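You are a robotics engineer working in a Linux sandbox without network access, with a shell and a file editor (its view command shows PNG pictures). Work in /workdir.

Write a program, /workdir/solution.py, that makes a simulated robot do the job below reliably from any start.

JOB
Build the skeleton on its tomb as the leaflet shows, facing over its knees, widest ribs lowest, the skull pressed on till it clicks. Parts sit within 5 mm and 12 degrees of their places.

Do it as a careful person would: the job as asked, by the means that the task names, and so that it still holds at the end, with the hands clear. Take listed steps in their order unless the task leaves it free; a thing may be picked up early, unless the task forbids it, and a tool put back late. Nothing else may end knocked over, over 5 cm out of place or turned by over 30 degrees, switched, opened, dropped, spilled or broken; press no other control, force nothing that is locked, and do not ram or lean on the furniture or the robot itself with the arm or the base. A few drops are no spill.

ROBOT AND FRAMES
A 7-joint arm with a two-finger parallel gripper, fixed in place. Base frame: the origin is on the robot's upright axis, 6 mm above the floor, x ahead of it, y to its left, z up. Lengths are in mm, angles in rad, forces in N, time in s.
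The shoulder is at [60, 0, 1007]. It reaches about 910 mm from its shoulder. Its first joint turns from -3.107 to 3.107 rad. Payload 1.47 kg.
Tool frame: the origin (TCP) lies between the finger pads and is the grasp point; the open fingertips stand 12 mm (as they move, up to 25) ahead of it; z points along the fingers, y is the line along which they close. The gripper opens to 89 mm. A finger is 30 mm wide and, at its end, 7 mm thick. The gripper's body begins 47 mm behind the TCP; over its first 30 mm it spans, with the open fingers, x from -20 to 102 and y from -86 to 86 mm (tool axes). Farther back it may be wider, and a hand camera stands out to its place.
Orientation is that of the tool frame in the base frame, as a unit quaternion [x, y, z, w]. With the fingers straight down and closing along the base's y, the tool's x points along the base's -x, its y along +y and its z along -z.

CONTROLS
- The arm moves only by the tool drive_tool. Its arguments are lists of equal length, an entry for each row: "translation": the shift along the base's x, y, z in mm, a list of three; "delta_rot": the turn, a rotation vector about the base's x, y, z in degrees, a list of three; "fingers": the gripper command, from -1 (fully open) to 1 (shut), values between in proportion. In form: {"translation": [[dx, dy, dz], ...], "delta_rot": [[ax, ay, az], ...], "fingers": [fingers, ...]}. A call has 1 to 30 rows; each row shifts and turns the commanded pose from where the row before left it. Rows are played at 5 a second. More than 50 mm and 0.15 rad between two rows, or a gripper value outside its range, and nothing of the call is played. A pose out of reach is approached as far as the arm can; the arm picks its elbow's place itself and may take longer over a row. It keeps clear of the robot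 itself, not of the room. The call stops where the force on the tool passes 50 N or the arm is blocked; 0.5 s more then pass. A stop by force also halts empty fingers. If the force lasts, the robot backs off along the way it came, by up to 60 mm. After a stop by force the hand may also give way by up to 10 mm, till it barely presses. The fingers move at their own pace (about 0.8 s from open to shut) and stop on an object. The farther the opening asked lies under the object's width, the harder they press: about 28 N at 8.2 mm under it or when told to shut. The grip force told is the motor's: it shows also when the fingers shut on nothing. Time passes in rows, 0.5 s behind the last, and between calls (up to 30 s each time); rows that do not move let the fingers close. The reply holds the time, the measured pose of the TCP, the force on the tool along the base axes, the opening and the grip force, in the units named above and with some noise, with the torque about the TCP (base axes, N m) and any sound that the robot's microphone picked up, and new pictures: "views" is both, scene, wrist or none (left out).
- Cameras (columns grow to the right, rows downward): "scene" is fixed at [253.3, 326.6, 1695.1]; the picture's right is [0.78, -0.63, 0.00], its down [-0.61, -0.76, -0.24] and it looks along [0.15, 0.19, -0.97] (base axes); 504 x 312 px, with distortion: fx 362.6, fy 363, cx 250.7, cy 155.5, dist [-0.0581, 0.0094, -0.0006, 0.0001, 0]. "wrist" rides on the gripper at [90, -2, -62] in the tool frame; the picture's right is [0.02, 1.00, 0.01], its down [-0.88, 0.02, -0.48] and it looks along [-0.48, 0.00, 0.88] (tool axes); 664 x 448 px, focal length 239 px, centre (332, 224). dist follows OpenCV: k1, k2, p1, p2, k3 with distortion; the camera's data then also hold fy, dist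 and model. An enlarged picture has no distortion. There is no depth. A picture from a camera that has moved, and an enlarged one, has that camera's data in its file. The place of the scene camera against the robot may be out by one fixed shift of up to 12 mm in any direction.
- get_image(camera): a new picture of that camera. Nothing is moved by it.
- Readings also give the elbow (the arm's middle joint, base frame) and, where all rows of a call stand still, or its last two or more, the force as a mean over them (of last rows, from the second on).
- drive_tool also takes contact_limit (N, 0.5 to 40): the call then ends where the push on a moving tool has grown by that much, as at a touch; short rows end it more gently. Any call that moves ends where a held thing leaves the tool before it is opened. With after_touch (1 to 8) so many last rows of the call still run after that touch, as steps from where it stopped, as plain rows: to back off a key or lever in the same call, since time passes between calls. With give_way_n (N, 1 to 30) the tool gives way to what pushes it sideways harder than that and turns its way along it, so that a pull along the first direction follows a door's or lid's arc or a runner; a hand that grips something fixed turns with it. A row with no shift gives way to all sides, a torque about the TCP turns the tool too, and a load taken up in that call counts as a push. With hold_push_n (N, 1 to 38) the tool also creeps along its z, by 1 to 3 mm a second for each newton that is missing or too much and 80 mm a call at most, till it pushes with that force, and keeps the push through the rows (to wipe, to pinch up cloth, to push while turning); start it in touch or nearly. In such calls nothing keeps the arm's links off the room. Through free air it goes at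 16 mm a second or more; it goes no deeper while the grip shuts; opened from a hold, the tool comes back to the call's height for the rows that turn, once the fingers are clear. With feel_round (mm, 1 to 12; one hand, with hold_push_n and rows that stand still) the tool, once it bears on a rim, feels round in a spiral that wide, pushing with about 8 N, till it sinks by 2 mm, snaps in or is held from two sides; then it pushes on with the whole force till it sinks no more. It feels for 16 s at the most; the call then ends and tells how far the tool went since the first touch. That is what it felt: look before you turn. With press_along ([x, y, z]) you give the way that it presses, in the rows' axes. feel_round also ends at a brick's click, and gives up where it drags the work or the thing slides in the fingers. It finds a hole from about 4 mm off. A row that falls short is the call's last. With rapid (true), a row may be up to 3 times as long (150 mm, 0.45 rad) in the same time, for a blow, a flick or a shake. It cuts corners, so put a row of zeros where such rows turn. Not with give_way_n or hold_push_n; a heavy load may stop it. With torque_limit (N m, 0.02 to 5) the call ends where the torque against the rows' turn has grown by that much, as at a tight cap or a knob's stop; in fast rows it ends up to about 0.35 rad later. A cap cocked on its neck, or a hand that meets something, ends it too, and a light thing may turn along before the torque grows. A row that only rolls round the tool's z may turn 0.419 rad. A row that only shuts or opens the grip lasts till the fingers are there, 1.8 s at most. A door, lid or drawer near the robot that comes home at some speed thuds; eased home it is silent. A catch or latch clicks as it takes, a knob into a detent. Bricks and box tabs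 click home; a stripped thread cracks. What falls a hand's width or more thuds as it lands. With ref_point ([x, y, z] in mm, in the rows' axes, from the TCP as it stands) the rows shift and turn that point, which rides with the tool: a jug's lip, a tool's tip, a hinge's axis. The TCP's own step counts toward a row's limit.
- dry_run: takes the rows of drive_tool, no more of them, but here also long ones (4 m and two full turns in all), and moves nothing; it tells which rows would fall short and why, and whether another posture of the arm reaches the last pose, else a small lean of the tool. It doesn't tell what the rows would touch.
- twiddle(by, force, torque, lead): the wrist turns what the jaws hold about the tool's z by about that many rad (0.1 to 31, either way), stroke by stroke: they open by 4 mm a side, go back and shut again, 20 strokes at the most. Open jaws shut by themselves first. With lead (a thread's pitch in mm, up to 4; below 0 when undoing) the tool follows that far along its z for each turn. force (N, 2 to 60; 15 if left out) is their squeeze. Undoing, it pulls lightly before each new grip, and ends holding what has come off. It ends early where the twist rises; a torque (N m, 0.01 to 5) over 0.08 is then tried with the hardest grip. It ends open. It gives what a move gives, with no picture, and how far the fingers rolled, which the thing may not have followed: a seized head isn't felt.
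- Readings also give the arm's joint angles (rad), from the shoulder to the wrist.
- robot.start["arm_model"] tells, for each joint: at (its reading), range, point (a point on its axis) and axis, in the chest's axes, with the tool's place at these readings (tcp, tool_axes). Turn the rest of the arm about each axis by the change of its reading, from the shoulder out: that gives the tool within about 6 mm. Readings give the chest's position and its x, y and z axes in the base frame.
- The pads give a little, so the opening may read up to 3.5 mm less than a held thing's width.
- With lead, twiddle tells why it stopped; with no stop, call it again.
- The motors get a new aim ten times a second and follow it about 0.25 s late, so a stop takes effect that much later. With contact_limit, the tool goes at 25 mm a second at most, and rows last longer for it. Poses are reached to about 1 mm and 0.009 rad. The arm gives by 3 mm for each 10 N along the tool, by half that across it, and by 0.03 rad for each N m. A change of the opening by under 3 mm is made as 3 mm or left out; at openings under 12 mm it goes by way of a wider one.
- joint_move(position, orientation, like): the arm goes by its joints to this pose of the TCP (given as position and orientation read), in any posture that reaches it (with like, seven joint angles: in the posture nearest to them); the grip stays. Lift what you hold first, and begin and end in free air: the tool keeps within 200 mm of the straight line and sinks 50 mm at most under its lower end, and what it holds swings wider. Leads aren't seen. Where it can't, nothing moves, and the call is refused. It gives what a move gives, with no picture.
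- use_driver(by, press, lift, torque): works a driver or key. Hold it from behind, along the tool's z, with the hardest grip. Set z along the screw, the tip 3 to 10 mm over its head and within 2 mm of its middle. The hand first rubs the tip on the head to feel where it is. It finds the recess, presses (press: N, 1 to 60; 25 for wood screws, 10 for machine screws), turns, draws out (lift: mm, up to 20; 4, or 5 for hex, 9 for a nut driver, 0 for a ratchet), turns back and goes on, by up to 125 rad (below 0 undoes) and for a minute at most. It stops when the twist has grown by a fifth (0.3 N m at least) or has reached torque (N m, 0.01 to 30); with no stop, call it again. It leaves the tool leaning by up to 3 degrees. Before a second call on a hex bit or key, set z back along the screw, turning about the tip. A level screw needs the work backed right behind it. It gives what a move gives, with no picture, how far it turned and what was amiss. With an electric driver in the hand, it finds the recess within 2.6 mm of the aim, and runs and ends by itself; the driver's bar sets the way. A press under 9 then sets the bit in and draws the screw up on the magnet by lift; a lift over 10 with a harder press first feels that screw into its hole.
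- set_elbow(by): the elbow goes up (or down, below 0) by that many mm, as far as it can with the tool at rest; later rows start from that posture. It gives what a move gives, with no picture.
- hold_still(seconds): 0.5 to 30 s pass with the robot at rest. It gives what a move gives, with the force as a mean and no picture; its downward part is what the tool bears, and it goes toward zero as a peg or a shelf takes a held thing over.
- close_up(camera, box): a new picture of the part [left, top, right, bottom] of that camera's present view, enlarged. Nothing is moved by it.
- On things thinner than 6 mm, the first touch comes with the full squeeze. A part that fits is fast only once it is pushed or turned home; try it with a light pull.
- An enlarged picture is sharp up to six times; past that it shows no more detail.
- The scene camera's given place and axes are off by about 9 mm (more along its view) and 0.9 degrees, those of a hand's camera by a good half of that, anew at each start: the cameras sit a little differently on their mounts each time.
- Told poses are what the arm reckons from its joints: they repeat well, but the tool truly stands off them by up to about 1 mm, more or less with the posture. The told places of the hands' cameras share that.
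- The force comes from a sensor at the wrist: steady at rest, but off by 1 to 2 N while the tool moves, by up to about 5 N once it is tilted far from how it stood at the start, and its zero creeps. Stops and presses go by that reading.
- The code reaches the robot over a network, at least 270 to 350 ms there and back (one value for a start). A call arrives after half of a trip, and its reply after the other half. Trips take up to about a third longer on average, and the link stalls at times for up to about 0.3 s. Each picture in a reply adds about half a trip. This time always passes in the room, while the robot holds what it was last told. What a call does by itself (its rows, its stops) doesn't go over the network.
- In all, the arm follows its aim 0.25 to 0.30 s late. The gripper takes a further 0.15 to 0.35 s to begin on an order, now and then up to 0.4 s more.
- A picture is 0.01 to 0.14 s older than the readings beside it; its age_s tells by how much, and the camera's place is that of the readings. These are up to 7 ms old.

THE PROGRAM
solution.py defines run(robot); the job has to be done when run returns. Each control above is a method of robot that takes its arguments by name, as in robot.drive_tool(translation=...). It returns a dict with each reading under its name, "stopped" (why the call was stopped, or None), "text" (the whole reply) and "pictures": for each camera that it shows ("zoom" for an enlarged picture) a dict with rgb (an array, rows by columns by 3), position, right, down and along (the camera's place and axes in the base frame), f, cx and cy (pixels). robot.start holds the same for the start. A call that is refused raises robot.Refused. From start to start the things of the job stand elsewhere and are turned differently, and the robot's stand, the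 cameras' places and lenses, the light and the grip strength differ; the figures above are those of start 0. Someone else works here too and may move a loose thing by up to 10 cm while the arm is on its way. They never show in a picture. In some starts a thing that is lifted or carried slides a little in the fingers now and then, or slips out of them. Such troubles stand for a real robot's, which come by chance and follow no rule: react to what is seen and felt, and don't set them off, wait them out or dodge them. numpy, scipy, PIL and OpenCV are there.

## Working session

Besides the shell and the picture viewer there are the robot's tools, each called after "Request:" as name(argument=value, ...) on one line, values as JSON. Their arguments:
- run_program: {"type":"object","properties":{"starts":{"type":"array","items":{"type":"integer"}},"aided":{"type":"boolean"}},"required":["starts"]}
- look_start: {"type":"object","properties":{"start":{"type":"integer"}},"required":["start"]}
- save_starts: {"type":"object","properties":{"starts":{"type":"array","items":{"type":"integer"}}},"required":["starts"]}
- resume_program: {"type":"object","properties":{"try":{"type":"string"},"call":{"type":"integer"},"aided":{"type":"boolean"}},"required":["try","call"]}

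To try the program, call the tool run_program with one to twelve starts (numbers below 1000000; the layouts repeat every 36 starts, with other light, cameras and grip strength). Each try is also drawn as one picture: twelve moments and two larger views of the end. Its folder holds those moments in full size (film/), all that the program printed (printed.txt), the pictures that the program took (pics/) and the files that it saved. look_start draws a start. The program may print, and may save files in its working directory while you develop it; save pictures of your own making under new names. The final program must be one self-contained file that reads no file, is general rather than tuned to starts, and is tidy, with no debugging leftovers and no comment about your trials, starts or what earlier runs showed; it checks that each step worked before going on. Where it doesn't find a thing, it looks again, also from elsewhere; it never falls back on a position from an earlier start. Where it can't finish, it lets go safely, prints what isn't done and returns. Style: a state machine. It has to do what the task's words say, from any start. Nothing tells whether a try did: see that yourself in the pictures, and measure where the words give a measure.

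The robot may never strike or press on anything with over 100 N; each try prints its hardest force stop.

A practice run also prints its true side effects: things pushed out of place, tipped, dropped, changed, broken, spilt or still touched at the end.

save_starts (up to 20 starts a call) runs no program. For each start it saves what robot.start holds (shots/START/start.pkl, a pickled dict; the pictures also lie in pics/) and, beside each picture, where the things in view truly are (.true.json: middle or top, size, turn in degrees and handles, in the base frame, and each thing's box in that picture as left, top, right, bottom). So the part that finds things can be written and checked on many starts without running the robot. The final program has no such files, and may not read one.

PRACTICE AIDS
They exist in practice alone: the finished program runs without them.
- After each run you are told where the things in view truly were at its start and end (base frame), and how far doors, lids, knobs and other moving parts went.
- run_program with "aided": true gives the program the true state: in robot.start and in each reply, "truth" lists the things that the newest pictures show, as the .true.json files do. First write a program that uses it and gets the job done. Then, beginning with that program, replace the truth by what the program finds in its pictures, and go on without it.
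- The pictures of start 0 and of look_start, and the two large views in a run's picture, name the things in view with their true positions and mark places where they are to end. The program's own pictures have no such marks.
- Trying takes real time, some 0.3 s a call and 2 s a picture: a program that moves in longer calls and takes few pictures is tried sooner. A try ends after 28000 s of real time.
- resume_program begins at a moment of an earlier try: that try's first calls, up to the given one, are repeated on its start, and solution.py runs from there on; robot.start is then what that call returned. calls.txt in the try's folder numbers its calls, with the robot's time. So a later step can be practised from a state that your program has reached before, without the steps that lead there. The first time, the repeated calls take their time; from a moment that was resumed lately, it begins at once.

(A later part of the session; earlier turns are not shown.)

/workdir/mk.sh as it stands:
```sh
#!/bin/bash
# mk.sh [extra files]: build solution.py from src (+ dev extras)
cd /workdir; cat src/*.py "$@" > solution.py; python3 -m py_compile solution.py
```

```bash
cd /workdir && cat lg.sh; cut -c1-170 runs/046_start73/printed.txt | head -20; cut -c1-170 runs/046_start73/log.txt | grep -v '^ *fit' | tail -40; cat tmp/a.txt
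```

```text
#!/bin/bash
# lg.sh run : digest of a log from the first trouble on
awk '/STOP|!!|thud/{f=1} f' runs/$1/log.txt | grep -E 'STOP|!!|thud|plan |spot|NUDGE|LEAVE|END' | grep -v KEY.*stopped | sed -E 's/ +/ /g; s/ x \[.*//; s/; the commanded.*//' | cut -c1-130
[1053s c288] AIM step 1
[1053s c289] SET_DOWN step 1
   drive True err [-0.3 -0.1 -0.4] F [-0.6  0.2 -0. ] op 12.0
[1061s c291] LEAVE step 1
   drive True err [-0.3 -0.1 -0.3] F [-0.6  0.2  0.1] op 19.6
[1066s c294] CHOOSE step 1
   plan leg w 10.7 mid [-9.  0. 22.] lean 51/40 sw 1.1/0.0 aside 22 to None cost 17.32 x [ 0.8  0.  -0.6]
[1066s c294] APPROACH step 1
     travel [109. 507. 819.] -> [128. 472. 801.] lean 51 (1.1,) want [ 0.25  0.43  1.1   2.52 -2.73  0.53  2.45] got [ 0.78  0.65  0.79  2.69  0.41 -1.04 -0.52] c298
[1078s c299] GRIP step 1
   drive True err [ 0.1 -0.6  0.7] F [-0.6  0.3 -0.3] op 22.8
   drive True err [ 0.1 -0.6  0.8] F [-0.6  0.3 -0.3] op 11.2
[1087s c302] CARRY step 1
     travel [139. 514. 787.] -> [131. 618. 833.] lean 40 (0.0,) want [1.33 0.52 0.   1.87 1.09 0.65 1.26] got [1.26 0.52 0.07 1.88 1.06 0.63 1.27] c313
[1106s c313] AIM step 1
[1106s c315] INSERT step 1
   drive True err [0.4 0.7 2. ] F [-1.4 -1.   3.3] op 10.8
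   drive True err [0.6 1.1 4. ] F [-1.2 -0.6  5.5] op 11.6
[1121s c324] AIM step 1
[1121s c326] INSERT step 1
   drive True err [0.3 0.  0.1] F [-0.5  0.3 -0.3] op 10.8
   drive True err [ 0.3 -0.1  0.5] F [-0.8  0.3  0.6] op 10.8
[1136s c333] LEAVE step 1
   drive True err [ 0.2  0.3 -0.2] F [-0.7  0.2  0.3] op 17.6
[1141s c336] CHOOSE step 1
   plan leg w 12.2 mid [-5.  0. 18.] lean 9/5 sw 0.0/0.0 aside 15 to 1 cost 1.37 x [-0.   1.   0.1]
[1141s c336] APPROACH step 1
     travel [177. 579. 848.] -> [149. 632. 892.] lean 9 (0.0,) want [ 1.46  0.55  0.    1.53 -0.12  0.95  0.77] got [ 1.45  0.55  0.01  1.54 -0.13  0.94  0.77] c339
[1148s c340] GRIP step 1
   drive True err [0.3 0.4 0.4] F [-0.8  0.5 -0.1] op 23.6
   drive True err [0.5 0.3 0.5] F [-0.5  0.  -0. ] op 12.4
[1164s c347] CARRY step 1
     travel [153. 638. 860.] -> [212. 378. 865.] lean 5 (0.0,) want [ 1.19 -0.11  0.    2.5  -0.02  0.67  0.09] got [ 1.25 -0.1  -0.06  2.49 -0.04  0.67  0.1 ] c352
[1175s c352] AIM step 1
[1175s c354] INSERT step 1
   drive True err [ 0.1  0.3 -0.1] F [-0.5  0.5 -0.2] op 12.4
   drive True err [0.2 0.7 0.8] F [-0.9  0.1  0.4] op 12.4
[1186s c361] RELEASE step 1
   drive True err [0.2 0.8 0.8] F [-0.7  0.2  0.1] op 19.2
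END 1191s calls 364 cpu 85
0 r619 5/6 5/6 40/7s 10/5/4D 0/7D 5/6 0/7 0/7 5/5 10/14 0/11 5/14 54s
1 r475 ASIDE:vert 5/7 5/6 40/9 5/7D 5/7D 15/4 5/7 0/8 5/6 10/14s 0/11 5/14 85s
2 r644 5/4/6s 5/3s 40/8 5/7D 5/7D 25/6 5/7 0/8 NUDGE 5/6 0/14 0/11 0/14 64s
3 r486 5/6 5/6 45/7s 0/8D 5/6D 10/6 5/6 5/6 0/7 0/14 0/11 0/14 46s
4 r632 5/7 5/6 35/9s 5/7D 5/7D 20/5 5/7 5/7 5/6 0/14 20/11/6 5/14/5 128s
5 r576 5/6 5/6 40/8s 0/8D 0/8D 15/5 5/6 5/6 0/7 0/14 0/11 0/14 38s
6 r577 ASIDE:vert 0/5/4 0/5 5/6/15D 0/8D 5/7D 15/6 5/7 5/7 0/7 10/14 5/11 0/14 69s
7 r438 5/7 5/6 30/7 5/7D 0/8D 45/5/6 5/7 5/7 5/6 10/14s 0/11 0/14 50s
```

```bash
cd /workdir && ./mk.sh && awk 'length>120' src/*.py; wc -l solution.py; grep -n -E 'open\(|pickle|imwrite|truth|debug' solution.py; rm -rf tmp/src_046; cp -r src tmp/src_046
```

```text
2329 solution.py
```

Request:
run_program(starts=[24,25,26,27,28,29,30,31,32,33,34,35])

```text
start 24: the program ran to its end; ended at 866 s after 434 calls; force stops 0; side effects: none; picture: runs/047_start24/film.png
truly, at the start (base frame, mm): stone tomb middle [405.0, 517.0, 834.0], turned 25.0 degrees; pelvis middle [386.0, 408.0, 757.0], turned -26.0 degrees; vertebra middle [549.0, 309.0, 753.0], turned -64.0 degrees; vertebra middle [299.0, 449.0, 753.0], turned 47.0 degrees; wide rib ring middle [470.0, 343.0, 754.0], turned 156.0 degrees; middle rib ring middle [519.0, 421.0, 754.0], turned 143.0 degrees; narrow rib ring middle [460.0, 243.0, 754.0], turned -158.0 degrees; shoulder bone middle [639.0, 468.0, 754.0], turned 160.0 degrees; skeleton leg middle [221.0, 573.0, 791.0], turned -32.0 degrees; skeleton arm middle [278.0, 626.0, 841.0], turned -32.0 degrees; skeleton leg middle [261.0, 548.0, 791.0], turned -32.0 degrees; skeleton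 arm middle [301.0, 662.0, 841.0], turned -32.0 degrees; skull middle [513.0, 632.0, 770.0], turned -120.0 degrees; limb holder middle [281.0, 624.0, 782.0], turned -32.0 degrees
truly, at the end (base frame, mm): stone tomb middle [405.0, 517.0, 834.0], turned 25.0 degrees; pelvis middle [399.0, 529.0, 825.0], turned -154.0 degrees; vertebra middle [399.0, 529.0, 840.0], turned -64.0 degrees; vertebra middle [399.0, 529.0, 851.0], turned 115.0 degrees; wide rib ring middle [405.0, 517.0, 863.0], turned 26.0 degrees; middle rib ring middle [405.0, 518.0, 877.0], turned 26.0 degrees; narrow rib ring middle [405.0, 519.0, 890.0], turned 25.0 degrees; shoulder bone middle [399.0, 529.0, 903.0], turned -155.0 degrees; skeleton leg middle [407.0, 467.0, 791.0], turned 25.0 degrees; skeleton arm middle [448.0, 553.0, 935.0], turned 25.0 degrees; skeleton leg middle [444.0, 484.0, 791.0], turned 25.0 degrees; skeleton arm middle [350.0, 506.0, 935.0], turned -155.0 degrees; skull middle [401.0, 527.0, 933.0], turned 25.0 degrees; limb holder middle [280.0, 624.0, 782.0], turned -32.0 degrees; pumpkin knob middle [301.0, 744.0, 763.0], turned 94.0 degrees; battery candle middle [263.0, 798.0, 786.0], turned 84.0 degrees
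All bones are on the tomb and the skull has clicked.

start 25: the program ran to its end; ended at 1541 s after 780 calls; force stops 0; side effects: none; picture: runs/047_start25/film.png
truly, at the start (base frame, mm): stone tomb middle [505.0, 499.0, 826.0], turned -159.0 degrees; pelvis middle [535.0, 262.0, 746.0], turned 84.0 degrees; vertebra middle [433.0, 408.0, 742.0], turned 162.0 degrees; vertebra middle [224.0, 425.0, 742.0], turned -108.0 degrees; wide rib ring middle [333.0, 459.0, 743.0], turned -117.0 degrees; middle rib ring middle [425.0, 320.0, 743.0], turned -119.0 degrees; narrow rib ring middle [496.0, 383.0, 743.0], turned 37.0 degrees; shoulder bone middle [647.0, 419.0, 743.0], turned -57.0 degrees; skeleton leg middle [220.0, 547.0, 781.0], turned -69.0 degrees; skeleton arm middle [300.0, 557.0, 833.0], turned -69.0 degrees; skeleton leg middle [238.0, 502.0, 781.0], turned -69.0 degrees; skeleton arm middle [341.0, 573.0, 833.0], turned -69.0 degrees; skull middle [288.0, 352.0, 760.0], turned 4.0 degrees
truly, at the end (base frame, mm): stone tomb middle [505.0, 499.0, 826.0], turned -159.0 degrees; pelvis middle [510.0, 485.0, 817.0], turned 21.0 degrees; vertebra middle [511.0, 485.0, 843.0], turned -69.0 degrees; vertebra middle [510.0, 486.0, 832.0], turned 21.0 degrees; wide rib ring middle [505.0, 499.0, 856.0], turned -159.0 degrees; middle rib ring middle [505.0, 497.0, 870.0], turned -159.0 degrees; narrow rib ring middle [506.0, 496.0, 884.0], turned -159.0 degrees; shoulder bone middle [510.0, 485.0, 898.0], turned 21.0 degrees; skeleton leg middle [508.0, 550.0, 781.0], turned -159.0 degrees; skeleton arm middle [562.0, 506.0, 930.0], turned 21.0 degrees; skeleton leg middle [469.0, 536.0, 781.0], turned -159.0 degrees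; skeleton arm middle [457.0, 466.0, 930.0], turned -159.0 degrees; skull middle [509.0, 488.0, 929.0], turned -161.0 degrees; skeleton leaflet middle [680.0, 628.0, 868.0], turned -56.0 degrees
GRIP: the fingers did not close on the pelvis
INSERT: the arm does not go home
All bones are on the tomb and the skull has clicked.

start 26: the program ran to its end; ended at 1293 s after 658 calls; force stops 1, the hardest at 177 N; side effects: none; picture: runs/047_start26/film.png
truly, at the start (base frame, mm): stone tomb middle [372.0, 284.0, 839.0], turned 30.0 degrees; pelvis middle [191.0, 319.0, 755.0], turned 79.0 degrees; vertebra middle [553.0, 349.0, 750.0], turned 92.0 degrees; vertebra middle [325.0, 138.0, 750.0], turned -165.0 degrees; wide rib ring middle [484.0, 238.0, 751.0], turned -169.0 degrees; middle rib ring middle [476.0, 444.0, 751.0], turned -48.0 degrees; narrow rib ring middle [614.0, 354.0, 751.0], turned 41.0 degrees; shoulder bone middle [374.0, 158.0, 751.0], turned 154.0 degrees; skeleton leg middle [291.0, 428.0, 791.0], turned -37.0 degrees; skeleton arm middle [357.0, 481.0, 846.0], turned -37.0 degrees; skeleton leg middle [331.0, 397.0, 792.0], turned -37.0 degrees; skeleton arm middle [386.0, 518.0, 846.0], turned -37.0 degrees; skull middle [152.0, 493.0, 768.0], turned -100.0 degrees; limb holder middle [360.0, 478.0, 781.0], turned -37.0 degrees; skeleton leaflet middle [606.0, 563.0, 867.0], turned -47.0 degrees; pumpkin knob middle [187.0, 621.0, 758.0], turned 117.0 degrees
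truly, at the end (base frame, mm): stone tomb middle [372.0, 285.0, 839.0], turned 30.0 degrees; pelvis middle [365.0, 297.0, 829.0], turned 30.0 degrees; vertebra middle [365.0, 297.0, 846.0], turned 120.0 degrees; vertebra middle [364.0, 298.0, 857.0], turned 31.0 degrees; wide rib ring middle [372.0, 285.0, 870.0], turned 30.0 degrees; middle rib ring middle [371.0, 286.0, 885.0], turned 30.0 degrees; narrow rib ring middle [371.0, 287.0, 900.0], turned 30.0 degrees; shoulder bone middle [364.0, 298.0, 915.0], turned 30.0 degrees; skeleton leg middle [378.0, 230.0, 792.0], turned 30.0 degrees; skeleton arm middle [312.0, 268.0, 949.0], turned -150.0 degrees; skeleton leg middle [416.0, 252.0, 792.0], turned 30.0 degrees; skeleton arm middle [416.0, 327.0, 949.0], turned 30.0 degrees; skull middle [366.0, 295.0, 948.0], turned 31.0 degrees; limb holder middle [361.0, 477.0, 781.0], turned -36.0 degrees; pumpkin knob middle [187.0, 621.0, 758.0], turned 117.0 degrees; battery candle middle [153.0, 671.0, 778.0], turned 179.0 degrees
APPROACH: the hand was stopped on its way
INSPECT: the leg is not seen in its place
INSPECT: the leg is not seen in its place
INSPECT: the leg is not seen in its place
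All bones are on the tomb and the skull has clicked.

start 27: the program ran to its end; ended at 954 s after 490 calls; force stops 0; side effects: none; picture: runs/047_start27/film.png
truly, at the start (base frame, mm): stone tomb middle [334.0, 387.0, 840.0], turned -41.0 degrees; pelvis middle [375.0, 201.0, 756.0], turned 126.0 degrees; vertebra middle [494.0, 475.0, 751.0], turned -95.0 degrees; vertebra middle [139.0, 392.0, 751.0], turned -169.0 degrees; wide rib ring middle [307.0, 277.0, 753.0], turned 15.0 degrees; middle rib ring middle [460.0, 298.0, 753.0], turned -103.0 degrees; narrow rib ring middle [63.0, 626.0, 753.0], turned -10.0 degrees; shoulder bone middle [420.0, 519.0, 752.0], turned 54.0 degrees; skeleton leg middle [159.0, 531.0, 793.0], turned -38.0 degrees; skeleton arm middle [226.0, 583.0, 847.0], turned -38.0 degrees; skeleton leg middle [199.0, 500.0, 793.0], turned -38.0 degrees; skeleton arm middle [254.0, 620.0, 847.0], turned -38.0 degrees; skull middle [103.0, 437.0, 770.0], turned 155.0 degrees; limb holder middle [229.0, 580.0, 783.0], turned -38.0 degrees
truly, at the end (base frame, mm): stone tomb middle [334.0, 388.0, 840.0], turned -40.0 degrees; pelvis middle [344.0, 399.0, 830.0], turned -41.0 degrees; vertebra middle [343.0, 399.0, 846.0], turned -130.0 degrees; wide rib ring middle [334.0, 388.0, 871.0], turned -40.0 degrees; middle rib ring middle [335.0, 388.0, 886.0], turned -40.0 degrees; narrow rib ring middle [336.0, 390.0, 901.0], turned -40.0 degrees; shoulder bone middle [344.0, 399.0, 915.0], turned -41.0 degrees; skeleton leg middle [285.0, 364.0, 793.0], turned -40.0 degrees; skeleton arm middle [299.0, 438.0, 949.0], turned 139.0 degrees; skeleton leg middle [318.0, 335.0, 793.0], turned -40.0 degrees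; skeleton arm middle [388.0, 360.0, 949.0], turned -41.0 degrees; skull middle [342.0, 396.0, 948.0], turned -40.0 degrees
APPROACH: the wide rib ring is no longer as it was
All bones are on the tomb and the skull has clicked.

start 28: the program ran to its end; ended at 860 s after 428 calls; force stops 0; side effects: none; picture: runs/047_start28/film.png
truly, at the start (base frame, mm): stone tomb middle [402.0, 283.0, 819.0], turned -57.0 degrees; pelvis middle [293.0, 250.0, 744.0], turned -58.0 degrees; vertebra middle [550.0, 254.0, 740.0], turned -69.0 degrees; vertebra middle [267.0, 355.0, 740.0], turned 41.0 degrees; wide rib ring middle [404.0, 111.0, 741.0], turned -35.0 degrees; middle rib ring middle [470.0, 473.0, 741.0], turned 33.0 degrees; narrow rib ring middle [133.0, 413.0, 741.0], turned -152.0 degrees; shoulder bone middle [208.0, 321.0, 741.0], turned 132.0 degrees; skeleton leg middle [251.0, 495.0, 777.0], turned -46.0 degrees; skeleton arm middle [317.0, 532.0, 825.0], turned -46.0 degrees; skeleton leg middle [282.0, 462.0, 777.0], turned -46.0 degrees; skeleton arm middle [347.0, 560.0, 825.0], turned -46.0 degrees; skull middle [202.0, 568.0, 756.0], turned -45.0 degrees; limb holder middle [319.0, 529.0, 768.0], turned -46.0 degrees; pumpkin knob middle [263.0, 611.0, 750.0], turned 102.0 degrees; battery candle middle [173.0, 663.0, 772.0], turned 81.0 degrees
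truly, at the end (base frame, mm): stone tomb middle [402.0, 283.0, 819.0], turned -57.0 degrees; pelvis middle [414.0, 290.0, 810.0], turned 123.0 degrees; vertebra middle [413.0, 291.0, 825.0], turned -147.0 degrees; vertebra middle [413.0, 291.0, 835.0], turned 33.0 degrees; wide rib ring middle [403.0, 283.0, 847.0], turned -57.0 degrees; middle rib ring middle [403.0, 284.0, 860.0], turned -57.0 degrees; narrow rib ring middle [405.0, 285.0, 873.0], turned -57.0 degrees; shoulder bone middle [414.0, 290.0, 886.0], turned -57.0 degrees; skeleton leg middle [354.0, 275.0, 777.0], turned -57.0 degrees; skeleton arm middle [385.0, 335.0, 916.0], turned 123.0 degrees; skeleton leg middle [376.0, 242.0, 777.0], turned -57.0 degrees; skeleton arm middle [443.0, 246.0, 917.0], turned -57.0 degrees; skull middle [411.0, 289.0, 915.0], turned -57.0 degrees; skeleton leaflet middle [623.0, 545.0, 865.0], turned -47.0 degrees; limb holder middle [319.0, 529.0, 768.0], turned -47.0 degrees
All bones are on the tomb and the skull has clicked.

start 29: the program ran to its end; ended at 953 s after 502 calls; force stops 0; side effects: none; picture: runs/047_start29/film.png
truly, at the start (base frame, mm): stone tomb middle [368.0, 369.0, 831.0], turned -25.0 degrees; pelvis middle [486.0, 383.0, 756.0], turned 92.0 degrees; vertebra middle [417.0, 242.0, 752.0], turned 91.0 degrees; vertebra middle [75.0, 415.0, 752.0], turned -8.0 degrees; wide rib ring middle [362.0, 203.0, 753.0], turned 169.0 degrees; middle rib ring middle [274.0, 333.0, 753.0], turned -28.0 degrees; narrow rib ring middle [166.0, 375.0, 753.0], turned -169.0 degrees; shoulder bone middle [341.0, 257.0, 753.0], turned -130.0 degrees; skeleton leg middle [176.0, 557.0, 789.0], turned -54.0 degrees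; skeleton arm middle [246.0, 584.0, 837.0], turned -54.0 degrees; skeleton leg middle [203.0, 520.0, 789.0], turned -54.0 degrees; skeleton arm middle [279.0, 609.0, 837.0], turned -54.0 degrees; skull middle [367.0, 534.0, 768.0], turned -28.0 degrees; limb holder middle [248.0, 581.0, 780.0], turned -54.0 degrees
truly, at the end (base frame, mm): stone tomb middle [368.0, 369.0, 831.0], turned -25.0 degrees; pelvis middle [374.0, 381.0, 822.0], turned -25.0 degrees; vertebra middle [374.0, 381.0, 847.0], turned -23.0 degrees; vertebra middle [374.0, 381.0, 837.0], turned -114.0 degrees; wide rib ring middle [368.0, 369.0, 859.0], turned -25.0 degrees; middle rib ring middle [369.0, 370.0, 872.0], turned -25.0 degrees; narrow rib ring middle [369.0, 372.0, 885.0], turned -25.0 degrees; shoulder bone middle [374.0, 381.0, 898.0], turned 155.0 degrees; skeleton leg middle [332.0, 337.0, 789.0], turned -25.0 degrees; skeleton arm middle [422.0, 359.0, 928.0], turned -25.0 degrees; skeleton leg middle [368.0, 320.0, 789.0], turned -25.0 degrees; skeleton arm middle [326.0, 403.0, 928.0], turned 155.0 degrees; skull middle [373.0, 379.0, 927.0], turned -25.0 degrees; limb holder middle [248.0, 581.0, 780.0], turned -54.0 degrees
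GRIP: the fingers did not close on the narrow rib ring
All bones are on the tomb and the skull has clicked.

start 30: the program ran to its end; ended at 1039 s after 496 calls; force stops 0; side effects: none; picture: runs/047_start30/film.png
truly, at the start (base frame, mm): stone tomb middle [358.0, 464.0, 837.0], turned -113.0 degrees; pelvis middle [366.0, 294.0, 756.0], turned -63.0 degrees; vertebra middle [482.0, 513.0, 751.0], turned 158.0 degrees; vertebra middle [136.0, 544.0, 751.0], turned -126.0 degrees; wide rib ring middle [277.0, 345.0, 753.0], turned 118.0 degrees; middle rib ring middle [421.0, 393.0, 753.0], turned 120.0 degrees; narrow rib ring middle [454.0, 450.0, 753.0], turned -123.0 degrees; shoulder bone middle [527.0, 430.0, 752.0], turned -122.0 degrees; skeleton leg middle [215.0, 566.0, 791.0], turned -29.0 degrees; skeleton arm middle [271.0, 626.0, 843.0], turned -29.0 degrees; skeleton leg middle [258.0, 543.0, 791.0], turned -29.0 degrees; skeleton arm middle [292.0, 665.0, 843.0], turned -29.0 degrees; skull middle [154.0, 450.0, 769.0], turned 95.0 degrees; limb holder middle [274.0, 623.0, 781.0], turned -29.0 degrees
truly, at the end (base frame, mm): stone tomb middle [358.0, 464.0, 837.0], turned -113.0 degrees; pelvis middle [371.0, 459.0, 827.0], turned 67.0 degrees; vertebra middle [371.0, 458.0, 843.0], turned 67.0 degrees; wide rib ring middle [358.0, 464.0, 867.0], turned -113.0 degrees; middle rib ring middle [358.0, 464.0, 881.0], turned -113.0 degrees; narrow rib ring middle [360.0, 463.0, 896.0], turned -113.0 degrees; shoulder bone middle [371.0, 458.0, 909.0], turned -113.0 degrees; skeleton leg middle [321.0, 502.0, 791.0], turned -113.0 degrees; skeleton arm middle [393.0, 511.0, 942.0], turned 67.0 degrees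; skeleton leg middle [305.0, 463.0, 791.0], turned -113.0 degrees; skeleton arm middle [349.0, 406.0, 942.0], turned -113.0 degrees; skull middle [368.0, 459.0, 941.0], turned -114.0 degrees; limb holder middle [274.0, 623.0, 781.0], turned -28.0 degrees; pumpkin knob middle [162.0, 738.0, 760.0], turned 130.0 degrees; battery candle middle [77.0, 844.0, 781.0], turned 125.0 degrees; lantern roof middle [244.0, 893.0, 776.0], turned -45.0 degrees
GRIP: the fingers did not close on the middle rib ring
All bones are on the tomb and the skull has clicked.

start 31: the program ran to its end; ended at 814 s after 413 calls; force stops 0; side effects: none; picture: runs/047_start31/film.png
truly, at the start (base frame, mm): stone tomb middle [436.0, 394.0, 829.0], turned 16.0 degrees; pelvis middle [324.0, 324.0, 754.0], turned 118.0 degrees; vertebra middle [373.0, 276.0, 750.0], turned 143.0 degrees; vertebra middle [596.0, 327.0, 750.0], turned -45.0 degrees; wide rib ring middle [370.0, 610.0, 751.0], turned -54.0 degrees; middle rib ring middle [475.0, 168.0, 751.0], turned 149.0 degrees; narrow rib ring middle [485.0, 514.0, 751.0], turned 142.0 degrees; shoulder bone middle [588.0, 394.0, 751.0], turned 20.0 degrees; skeleton leg middle [278.0, 465.0, 787.0], turned -39.0 degrees; skeleton arm middle [338.0, 509.0, 835.0], turned -39.0 degrees; skeleton leg middle [313.0, 436.0, 787.0], turned -39.0 degrees; skeleton arm middle [365.0, 541.0, 835.0], turned -39.0 degrees; skull middle [529.0, 312.0, 766.0], turned 46.0 degrees
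truly, at the end (base frame, mm): stone tomb middle [436.0, 395.0, 829.0], turned 16.0 degrees; pelvis middle [432.0, 407.0, 820.0], turned -164.0 degrees; vertebra middle [432.0, 408.0, 845.0], turned -164.0 degrees; vertebra middle [432.0, 407.0, 835.0], turned -75.0 degrees; wide rib ring middle [436.0, 395.0, 857.0], turned 16.0 degrees; middle rib ring middle [435.0, 395.0, 870.0], turned 16.0 degrees; narrow rib ring middle [435.0, 397.0, 883.0], turned 16.0 degrees; shoulder bone middle [432.0, 407.0, 896.0], turned 16.0 degrees; skeleton leg middle [429.0, 346.0, 787.0], turned 16.0 degrees; skeleton arm middle [381.0, 393.0, 926.0], turned -164.0 degrees; skeleton leg middle [467.0, 357.0, 787.0], turned 16.0 degrees; skeleton arm middle [483.0, 422.0, 926.0], turned 16.0 degrees; skull middle [433.0, 405.0, 925.0], turned 17.0 degrees; skeleton leaflet middle [690.0, 630.0, 888.0], turned -57.0 degrees
All bones are on the tomb and the skull has clicked.

start 32: the program ran to its end; ended at 1145 s after 585 calls; force stops 0; side effects: none; picture: runs/047_start32/film.png
truly, at the start (base frame, mm): stone tomb middle [397.0, 485.0, 831.0], turned -119.0 degrees; pelvis middle [546.0, 544.0, 748.0], turned -48.0 degrees; vertebra middle [608.0, 497.0, 743.0], turned 54.0 degrees; vertebra middle [525.0, 450.0, 743.0], turned 66.0 degrees; wide rib ring middle [552.0, 386.0, 745.0], turned -110.0 degrees; middle rib ring middle [442.0, 310.0, 745.0], turned 64.0 degrees; narrow rib ring middle [484.0, 384.0, 745.0], turned 74.0 degrees; shoulder bone middle [466.0, 609.0, 744.0], turned 100.0 degrees; skeleton leg middle [243.0, 530.0, 784.0], turned -33.0 degrees; skeleton arm middle [305.0, 587.0, 837.0], turned -33.0 degrees;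 skeleton leg middle [285.0, 503.0, 784.0], turned -33.0 degrees; skeleton arm middle [330.0, 625.0, 837.0], turned -33.0 degrees; skull middle [358.0, 354.0, 761.0], turned -153.0 degrees; limb holder middle [308.0, 584.0, 774.0], turned -33.0 degrees
truly, at the end (base frame, mm): stone tomb middle [418.0, 465.0, 831.0], turned -119.0 degrees; pelvis middle [431.0, 458.0, 821.0], turned -119.0 degrees; vertebra middle [431.0, 458.0, 837.0], turned -119.0 degrees; vertebra middle [432.0, 458.0, 849.0], turned -119.0 degrees; wide rib ring middle [418.0, 465.0, 861.0], turned -119.0 degrees; middle rib ring middle [419.0, 464.0, 876.0], turned -119.0 degrees; narrow rib ring middle [420.0, 463.0, 891.0], turned -119.0 degrees; shoulder bone middle [431.0, 457.0, 905.0], turned 61.0 degrees; skeleton leg middle [386.0, 508.0, 784.0], turned -119.0 degrees; skeleton arm middle [459.0, 509.0, 938.0], turned 61.0 degrees; skeleton leg middle [365.0, 470.0, 784.0], turned -119.0 degrees; skeleton arm middle [404.0, 406.0, 938.0], turned -119.0 degrees; skull middle [429.0, 459.0, 937.0], turned -120.0 degrees; skeleton leaflet middle [646.0, 710.0, 861.0], turned -26.0 degrees; limb holder middle [308.0, 584.0, 774.0], turned -33.0 degrees
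GRIP: the fingers did not close on the skull
All bones are on the tomb and the skull has clicked.

start 33: the program ran to its end; ended at 1209 s after 610 calls; force stops 0; side effects: none; picture: runs/047_start33/film.png
truly, at the start (base frame, mm): stone tomb middle [470.0, 407.0, 839.0], turned 149.0 degrees; pelvis middle [453.0, 277.0, 759.0], turned 30.0 degrees; vertebra middle [273.0, 534.0, 755.0], turned -23.0 degrees; vertebra middle [510.0, 177.0, 755.0], turned -123.0 degrees; wide rib ring middle [509.0, 528.0, 756.0], turned -84.0 degrees; middle rib ring middle [584.0, 332.0, 756.0], turned -103.0 degrees; narrow rib ring middle [620.0, 267.0, 756.0], turned 136.0 degrees; shoulder bone middle [713.0, 369.0, 756.0], turned 78.0 degrees; skeleton leg middle [354.0, 565.0, 794.0], turned -29.0 degrees; skeleton arm middle [410.0, 623.0, 845.0], turned -29.0 degrees; skeleton leg middle [396.0, 542.0, 794.0], turned -29.0 degrees; skeleton arm middle [431.0, 661.0, 845.0], turned -29.0 degrees; skull middle [585.0, 472.0, 772.0], turned -54.0 degrees; limb holder middle [413.0, 620.0, 784.0], turned -29.0 degrees; pumpkin knob middle [356.0, 711.0, 763.0], turned 121.0 degrees
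truly, at the end (base frame, mm): stone tomb middle [470.0, 407.0, 839.0], turned 149.0 degrees; pelvis middle [463.0, 394.0, 830.0], turned 149.0 degrees; vertebra middle [463.0, 394.0, 856.0], turned 149.0 degrees; vertebra middle [463.0, 394.0, 845.0], turned 59.0 degrees; wide rib ring middle [470.0, 407.0, 868.0], turned 149.0 degrees; middle rib ring middle [470.0, 406.0, 882.0], turned 149.0 degrees; narrow rib ring middle [469.0, 404.0, 896.0], turned 149.0 degrees; shoulder bone middle [463.0, 394.0, 910.0], turned 151.0 degrees; skeleton leg middle [512.0, 437.0, 794.0], turned 149.0 degrees; skeleton arm middle [512.0, 367.0, 942.0], turned -29.0 degrees; skeleton leg middle [476.0, 458.0, 794.0], turned 149.0 degrees; skeleton arm middle [414.0, 422.0, 942.0], turned 151.0 degrees; skull middle [465.0, 397.0, 941.0], turned 149.0 degrees; limb holder middle [411.0, 621.0, 784.0], turned -30.0 degrees; pumpkin knob middle [356.0, 711.0, 763.0], turned 121.0 degrees; battery candle middle [312.0, 765.0, 782.0], turned 152.0 degrees
ADAPT: the arm has slid too far in the fingers
All bones are on the tomb and the skull has clicked.

start 34: the program ran to its end; ended at 1122 s after 588 calls; force stops 0; side effects: none; picture: runs/047_start34/film.png
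truly, at the start (base frame, mm): stone tomb middle [289.0, 450.0, 831.0], turned -51.0 degrees; pelvis middle [397.0, 396.0, 754.0], turned 78.0 degrees; vertebra middle [463.0, 380.0, 749.0], turned 83.0 degrees; vertebra middle [211.0, 323.0, 749.0], turned 97.0 degrees; wide rib ring middle [384.0, 200.0, 751.0], turned -134.0 degrees; middle rib ring middle [266.0, 353.0, 751.0], turned 74.0 degrees; narrow rib ring middle [377.0, 563.0, 751.0], turned 176.0 degrees; shoulder bone middle [412.0, 276.0, 750.0], turned 141.0 degrees; skeleton leg middle [162.0, 538.0, 788.0], turned -48.0 degrees; skeleton arm middle [231.0, 573.0, 837.0], turned -48.0 degrees; skeleton leg middle [193.0, 503.0, 788.0], turned -48.0 degrees; skeleton arm middle [263.0, 602.0, 837.0], turned -48.0 degrees; skull middle [137.0, 621.0, 767.0], turned 175.0 degrees; limb holder middle [233.0, 570.0, 778.0], turned -48.0 degrees; skeleton leaflet middle [541.0, 686.0, 877.0], turned -52.0 degrees
truly, at the end (base frame, mm): stone tomb middle [289.0, 450.0, 831.0], turned -51.0 degrees; pelvis middle [299.0, 459.0, 822.0], turned 129.0 degrees; vertebra middle [299.0, 459.0, 837.0], turned 40.0 degrees; vertebra middle [300.0, 459.0, 848.0], turned -52.0 degrees; wide rib ring middle [289.0, 450.0, 860.0], turned -51.0 degrees; middle rib ring middle [290.0, 451.0, 874.0], turned -51.0 degrees; narrow rib ring middle [291.0, 452.0, 887.0], turned -51.0 degrees; shoulder bone middle [299.0, 459.0, 901.0], turned 129.0 degrees; skeleton leg middle [240.0, 437.0, 788.0], turned -51.0 degrees; skeleton arm middle [264.0, 500.0, 932.0], turned 129.0 degrees; skeleton leg middle [266.0, 405.0, 788.0], turned -51.0 degrees; skeleton arm middle [333.0, 416.0, 932.0], turned -50.0 degrees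; skull middle [297.0, 457.0, 931.0], turned -51.0 degrees; limb holder middle [232.0, 570.0, 778.0], turned -48.0 degrees; pumpkin knob middle [138.0, 689.0, 758.0], turned 89.0 degrees; battery candle middle [99.0, 761.0, 778.0], turned 121.0 degrees
CARRY: the bone has slipped out
CARRY: the bone has slipped out
All bones are on the tomb and the skull has clicked.

start 35: the program ran to its end; ended at 960 s after 483 calls; force stops 0; side effects: none; picture: runs/047_start35/film.png
truly, at the start (base frame, mm): stone tomb middle [424.0, 418.0, 835.0], turned -64.0 degrees; pelvis middle [201.0, 391.0, 757.0], turned 29.0 degrees; vertebra middle [509.0, 352.0, 753.0], turned 92.0 degrees; vertebra middle [283.0, 333.0, 753.0], turned 21.0 degrees; wide rib ring middle [386.0, 187.0, 754.0], turned 126.0 degrees; middle rib ring middle [435.0, 289.0, 754.0], turned -79.0 degrees; narrow rib ring middle [109.0, 551.0, 754.0], turned 33.0 degrees; shoulder bone middle [572.0, 314.0, 754.0], turned 34.0 degrees; skeleton leg middle [252.0, 494.0, 791.0], turned -26.0 degrees; skeleton arm middle [303.0, 554.0, 842.0], turned -26.0 degrees; skeleton leg middle [294.0, 473.0, 791.0], turned -26.0 degrees; skeleton arm middle [322.0, 593.0, 842.0], turned -26.0 degrees; skull middle [349.0, 281.0, 770.0], turned 51.0 degrees
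truly, at the end (base frame, mm): stone tomb middle [424.0, 418.0, 835.0], turned -64.0 degrees; pelvis middle [437.0, 424.0, 826.0], turned -64.0 degrees; vertebra middle [436.0, 424.0, 841.0], turned -64.0 degrees; wide rib ring middle [424.0, 418.0, 864.0], turned -64.0 degrees; middle rib ring middle [425.0, 419.0, 878.0], turned -64.0 degrees; narrow rib ring middle [426.0, 419.0, 892.0], turned -64.0 degrees; shoulder bone middle [437.0, 424.0, 906.0], turned -64.0 degrees; skeleton leg middle [373.0, 416.0, 791.0], turned -64.0 degrees; skeleton arm middle [412.0, 473.0, 937.0], turned 116.0 degrees; skeleton leg middle [391.0, 379.0, 791.0], turned -64.0 degrees; skeleton arm middle [461.0, 374.0, 937.0], turned -64.0 degrees; skull middle [434.0, 423.0, 936.0], turned -64.0 degrees; limb holder middle [306.0, 552.0, 782.0], turned -26.0 degrees
APPROACH: the vertebra is no longer as it was
All bones are on the tomb and the skull has clicked.
```

```bash
cd /workdir && ls runs/047_start26 | head; grep -n -i -E 'stop|force' runs/047_start26/calls.txt | cut -c1-250 | head -20; head -c 600 runs/047_start26/calls.txt; cat src/50_arm.py
```

```text
calls.txt
film
film.png
pics
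printed.txt
solution.py
1 1.3 s drive_tool
2 2.4 s drive_tool
3 5.9 s joint_move
4 7.6 s drive_tool
5 7.9 s get_image
6 9.1 s drive_tool
7 11.4 s joint_move
8 13.8 s drive_tool
9 14.1 s get_image
10 15.3 s drive_tool
11 18.1 s joint_move
12 19.8 s drive_tool
13 20.1 s get_image
14 21.3 s drive_tool
15 23.0 s joint_move
16 24.7 s drive_tool
17 25.0 s get_image
18 26.2 s drive_tool
19 29.8 s joint_move
20 31.4 s drive_tool
21 31.8 s get_image
22 32.9 s drive_tool
23 34.7 s joint_move
24 36.4 s drive_tool
25 36.7 s get_image
26 37.9 s drive_tool
27 40.9 s joint_move
28 42.6 s drive_tool
29 42.9 s get_image
30 44.1 s dri# ---------------------------------------------------------------- the robot's controls

class Setback(Exception):
    """A step did not work out."""


def camera_pose(picture):
    axes = np.array([picture["right"], picture["down"], picture["along"]], float).T
    return pose(picture["position"], Rotation.from_matrix(axes).as_matrix())


class Arm:
    """Moves the tool through the scene and takes pictures with the hand camera."""

    WIDEST = 88.9

    def __init__(self, robot, scene):
        self.robot, self.scene = robot, scene
        self.model = Kinematics(robot.start)
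        self.fingers = -1.0
        self.held = None  # the bone in the fingers, in the tool's frame
        self.clicked = False  # the skull has clicked home and not popped off since
        self.note(robot.start)
        self.aim, self.unloaded = self.tool, self.force
        self.lens = robot.start["pictures"]["wrist"]
        self.mount = inv(self.tool) @ camera_pose(self.lens)
        self.correction = np.eye(4)

    def note(self, reply):
        self.tool = pose(reply["position"], Rotation.from_quat(reply["orientation"]).as_matrix())
        self.joints = np.array(reply["joint angles"], float)
        self.opening = float(reply["opening"])
        self.force = np.array(reply.get("mean force", reply["force"]), float)
        heard = str(reply.get("heard"))
        self.clicked = (self.clicked or "click" in heard or "snap" in heard) and "pop" not in heard
        if "left the tool" in str(reply.get("stopped")):
            self.held = None
        return reply

    @property
    def push(self):
        """The force on the tool, less what was read when it bore nothing."""
        return self.force - self.unloaded

    def drive(self, *targets, stride=40.0, still=2, **options):
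        """Move straight from pose to pose, stride mm in a row. Tells whether it got there."""
        rows, start = [], self.aim
        for target in targets:
            way, twist = target[:3, 3] - self.aim[:3, 3], rotation_between(self.aim, target)
            count = int(np.ceil(max(norm(way) / stride, norm(twist) / 8.0, 1e-3)))
            rows += [np.r_[way, twist] / count] * count
            self.aim = target
        rows = np.array(rows + [np.zeros(6)] * still)
        for batch in np.array_split(rows, -(-len(rows) // 30)):
            reply = self.note(self.robot.drive_tool(
                translation=batch[:, :3].tolist(), delta_rot=batch[:, 3:].tolist(),
                fingers=[self.fingers] * len(batch), **options))
            if reply["stopped"] or any("out of reach" in key for key in reply):
                if "row's line" in (reply["stopped"] or "") and len(targets) == 1:
                    along = unit(self.aim[:3, 3] - start[:3, 3])
                    self.aim = pose(along * (along @ (self.tool - self.aim)[:3, 3])) @ self.aim
                else:
                    self.aim = self.tool
                return False
        return True

    def settle(self, target):
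        """Go to a pose in free air; the moves that follow make up for how far the tool stands off it."""
        self.drive(target, stride=8)
        self.aim = self.tool

    def creep(self, target, stride, limit=7):
        """Go gently toward a pose, on past passing touches. Tells how far the tool stays short of it."""
        way = unit((target - self.tool)[:3, 3])
        for _ in range(5):
            before = self.tool
            if self.drive(target, stride=stride, contact_limit=limit) or way @ (self.tool - before)[:3, 3] < 0.7:
                break
        return way @ (target - self.tool)[:3, 3]

    def ease(self, height):
        """Go up or down a little, giving way to what pushes the tool sideways."""
        sideways = np.clip(0.4 * self.push[:2], -1.5, 1.5)
        return self.drive(shift(*sideways, height) @ self.aim, stride=max(1.3, abs(height) / 2))

    def draw_out(self):
        """Lift a peg out of its socket without taking the socket along, or else go back down."""
        start = self.aim
        for attempt in range(16):
            sticks = self.push[2] < -2.5
            if self.tool[2, 3] > start[2, 3] + 17 and not sticks:
                return True
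            self.ease(-2.5 if sticks else 3 if attempt < 2 else 5)
        self.drive(start, stride=2)
        return False

    def set_opening(self, opening):
        """Ask for an opening; the fingers go there during the next rows."""
        self.fingers = float(np.clip(1 - 2 * opening / self.WIDEST, -1, 1))

    def move_fingers(self, opening):
        self.set_opening(opening)
        self.drive(still=6)

    def move_joints(self, tools, joints):
        """Go by the joints to the last of the poses, in the given posture; failing that, go through the poses."""
        try:
            reply = self.note(self.robot.joint_move(
                position=tools[-1][:3, 3].tolist(), like=joints.tolist(),
                orientation=Rotation.from_matrix(tools[-1][:3, :3]).as_quat().tolist()))
        except self.robot.Refused:
            return self.drive(*tools, still=0)
        self.aim = self.tool if reply["stopped"] else tools[-1]
        return not reply["stopped"]

    def carry_through(self, tools, joints):
        """Go slowly through the poses, then bring the elbow round in steps so small that the tool stays put."""
        if not self.drive(*tools, stride=20, still=0):
            return False
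        postures = np.linspace(self.joints, joints, int(abs(self.joints[2] - joints[2]) / 0.16 + 1.3))
        return all(self.move_joints(tools[-1:], posture) for posture in postures[1:])

    def travel(self, target, swivel=0.0):
        """Go to a pose by a clear way, or feel along a tight one, and arrive with the given swivel of the elbow."""
        load, stride, sweep = (self.held.skin()[::3], 20, 0.4) if self.held else ((), 35, 1.2)
        swing = self.carry_through if self.held else self.move_joints
        opening = max(self.opening, (1 - self.fingers) * self.WIDEST / 2)
        planner = Planner(self, self.scene)
        up, tools, joints, down, tight = planner.route(self.aim, self.joints, target, swivel, opening, load)
        parts = np.array_split(np.arange(1, len(tools)), int(np.ptp(joints[:, :6], axis=0).max() / sweep) + 1)
        pace = {"stride": 5, "contact_limit": 7} if tight else {"stride": stride}
        if not (self.drive(*up[1:], still=0, **pace)
                and all(swing(tools[part[0]:part[-1] + 1], joints[part[-1]]) for part in parts)
                and self.drive(*down[1:], still=3, **pace)):
            lost = len(load) and not self.held
            raise Setback("the bone has slipped out" if lost else "the hand was stopped on its way")
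        self.aim = self.tool

    def view(self, picture):
        told = camera_pose(picture)
        return View(picture, told @ self.correction, told @ inv(self.mount), self.opening)

    def calibrate(self, pictures, tools):
        mount = np.mean([inv(tool) @ camera_pose(picture) for picture, tool in zip(pictures, tools)], 0)
        self.mount = pose(mount[:3, 3], Rotation.from_matrix(mount[:3, :3]).as_matrix())
        self.correction = camera_correction([self.view(picture) for picture in pictures])

    def look(self, points, margin=10.0):
        """An enlarged picture of the part of the view that holds the points, and a margin in mm."""
        local = apply(inv(self.tool @ self.mount @ self.correction), points)
        depth = np.maximum(local[:, 2:], 20.0)
        size = np.array(self.lens["rgb"].shape[1::-1], float)
        low = np.maximum(self.lens["f"] * ((local[:, :2] - margin) / depth).min(0) + size / 2, 0)
        high = np.minimum(self.lens["f"] * ((local[:, :2] + margin) / depth).max(0) + size / 2, size)
        half = size / 2 * np.clip(((high - low) / size).max(), 1 / 6, 1)
        middle = np.clip((low + high) / 2, half, size - half)
        reply = self.robot.close_up(camera="wrist", box=np.r_[middle - half, middle + half].tolist())
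        return self.view(reply["pictures"]["zoom"])
```

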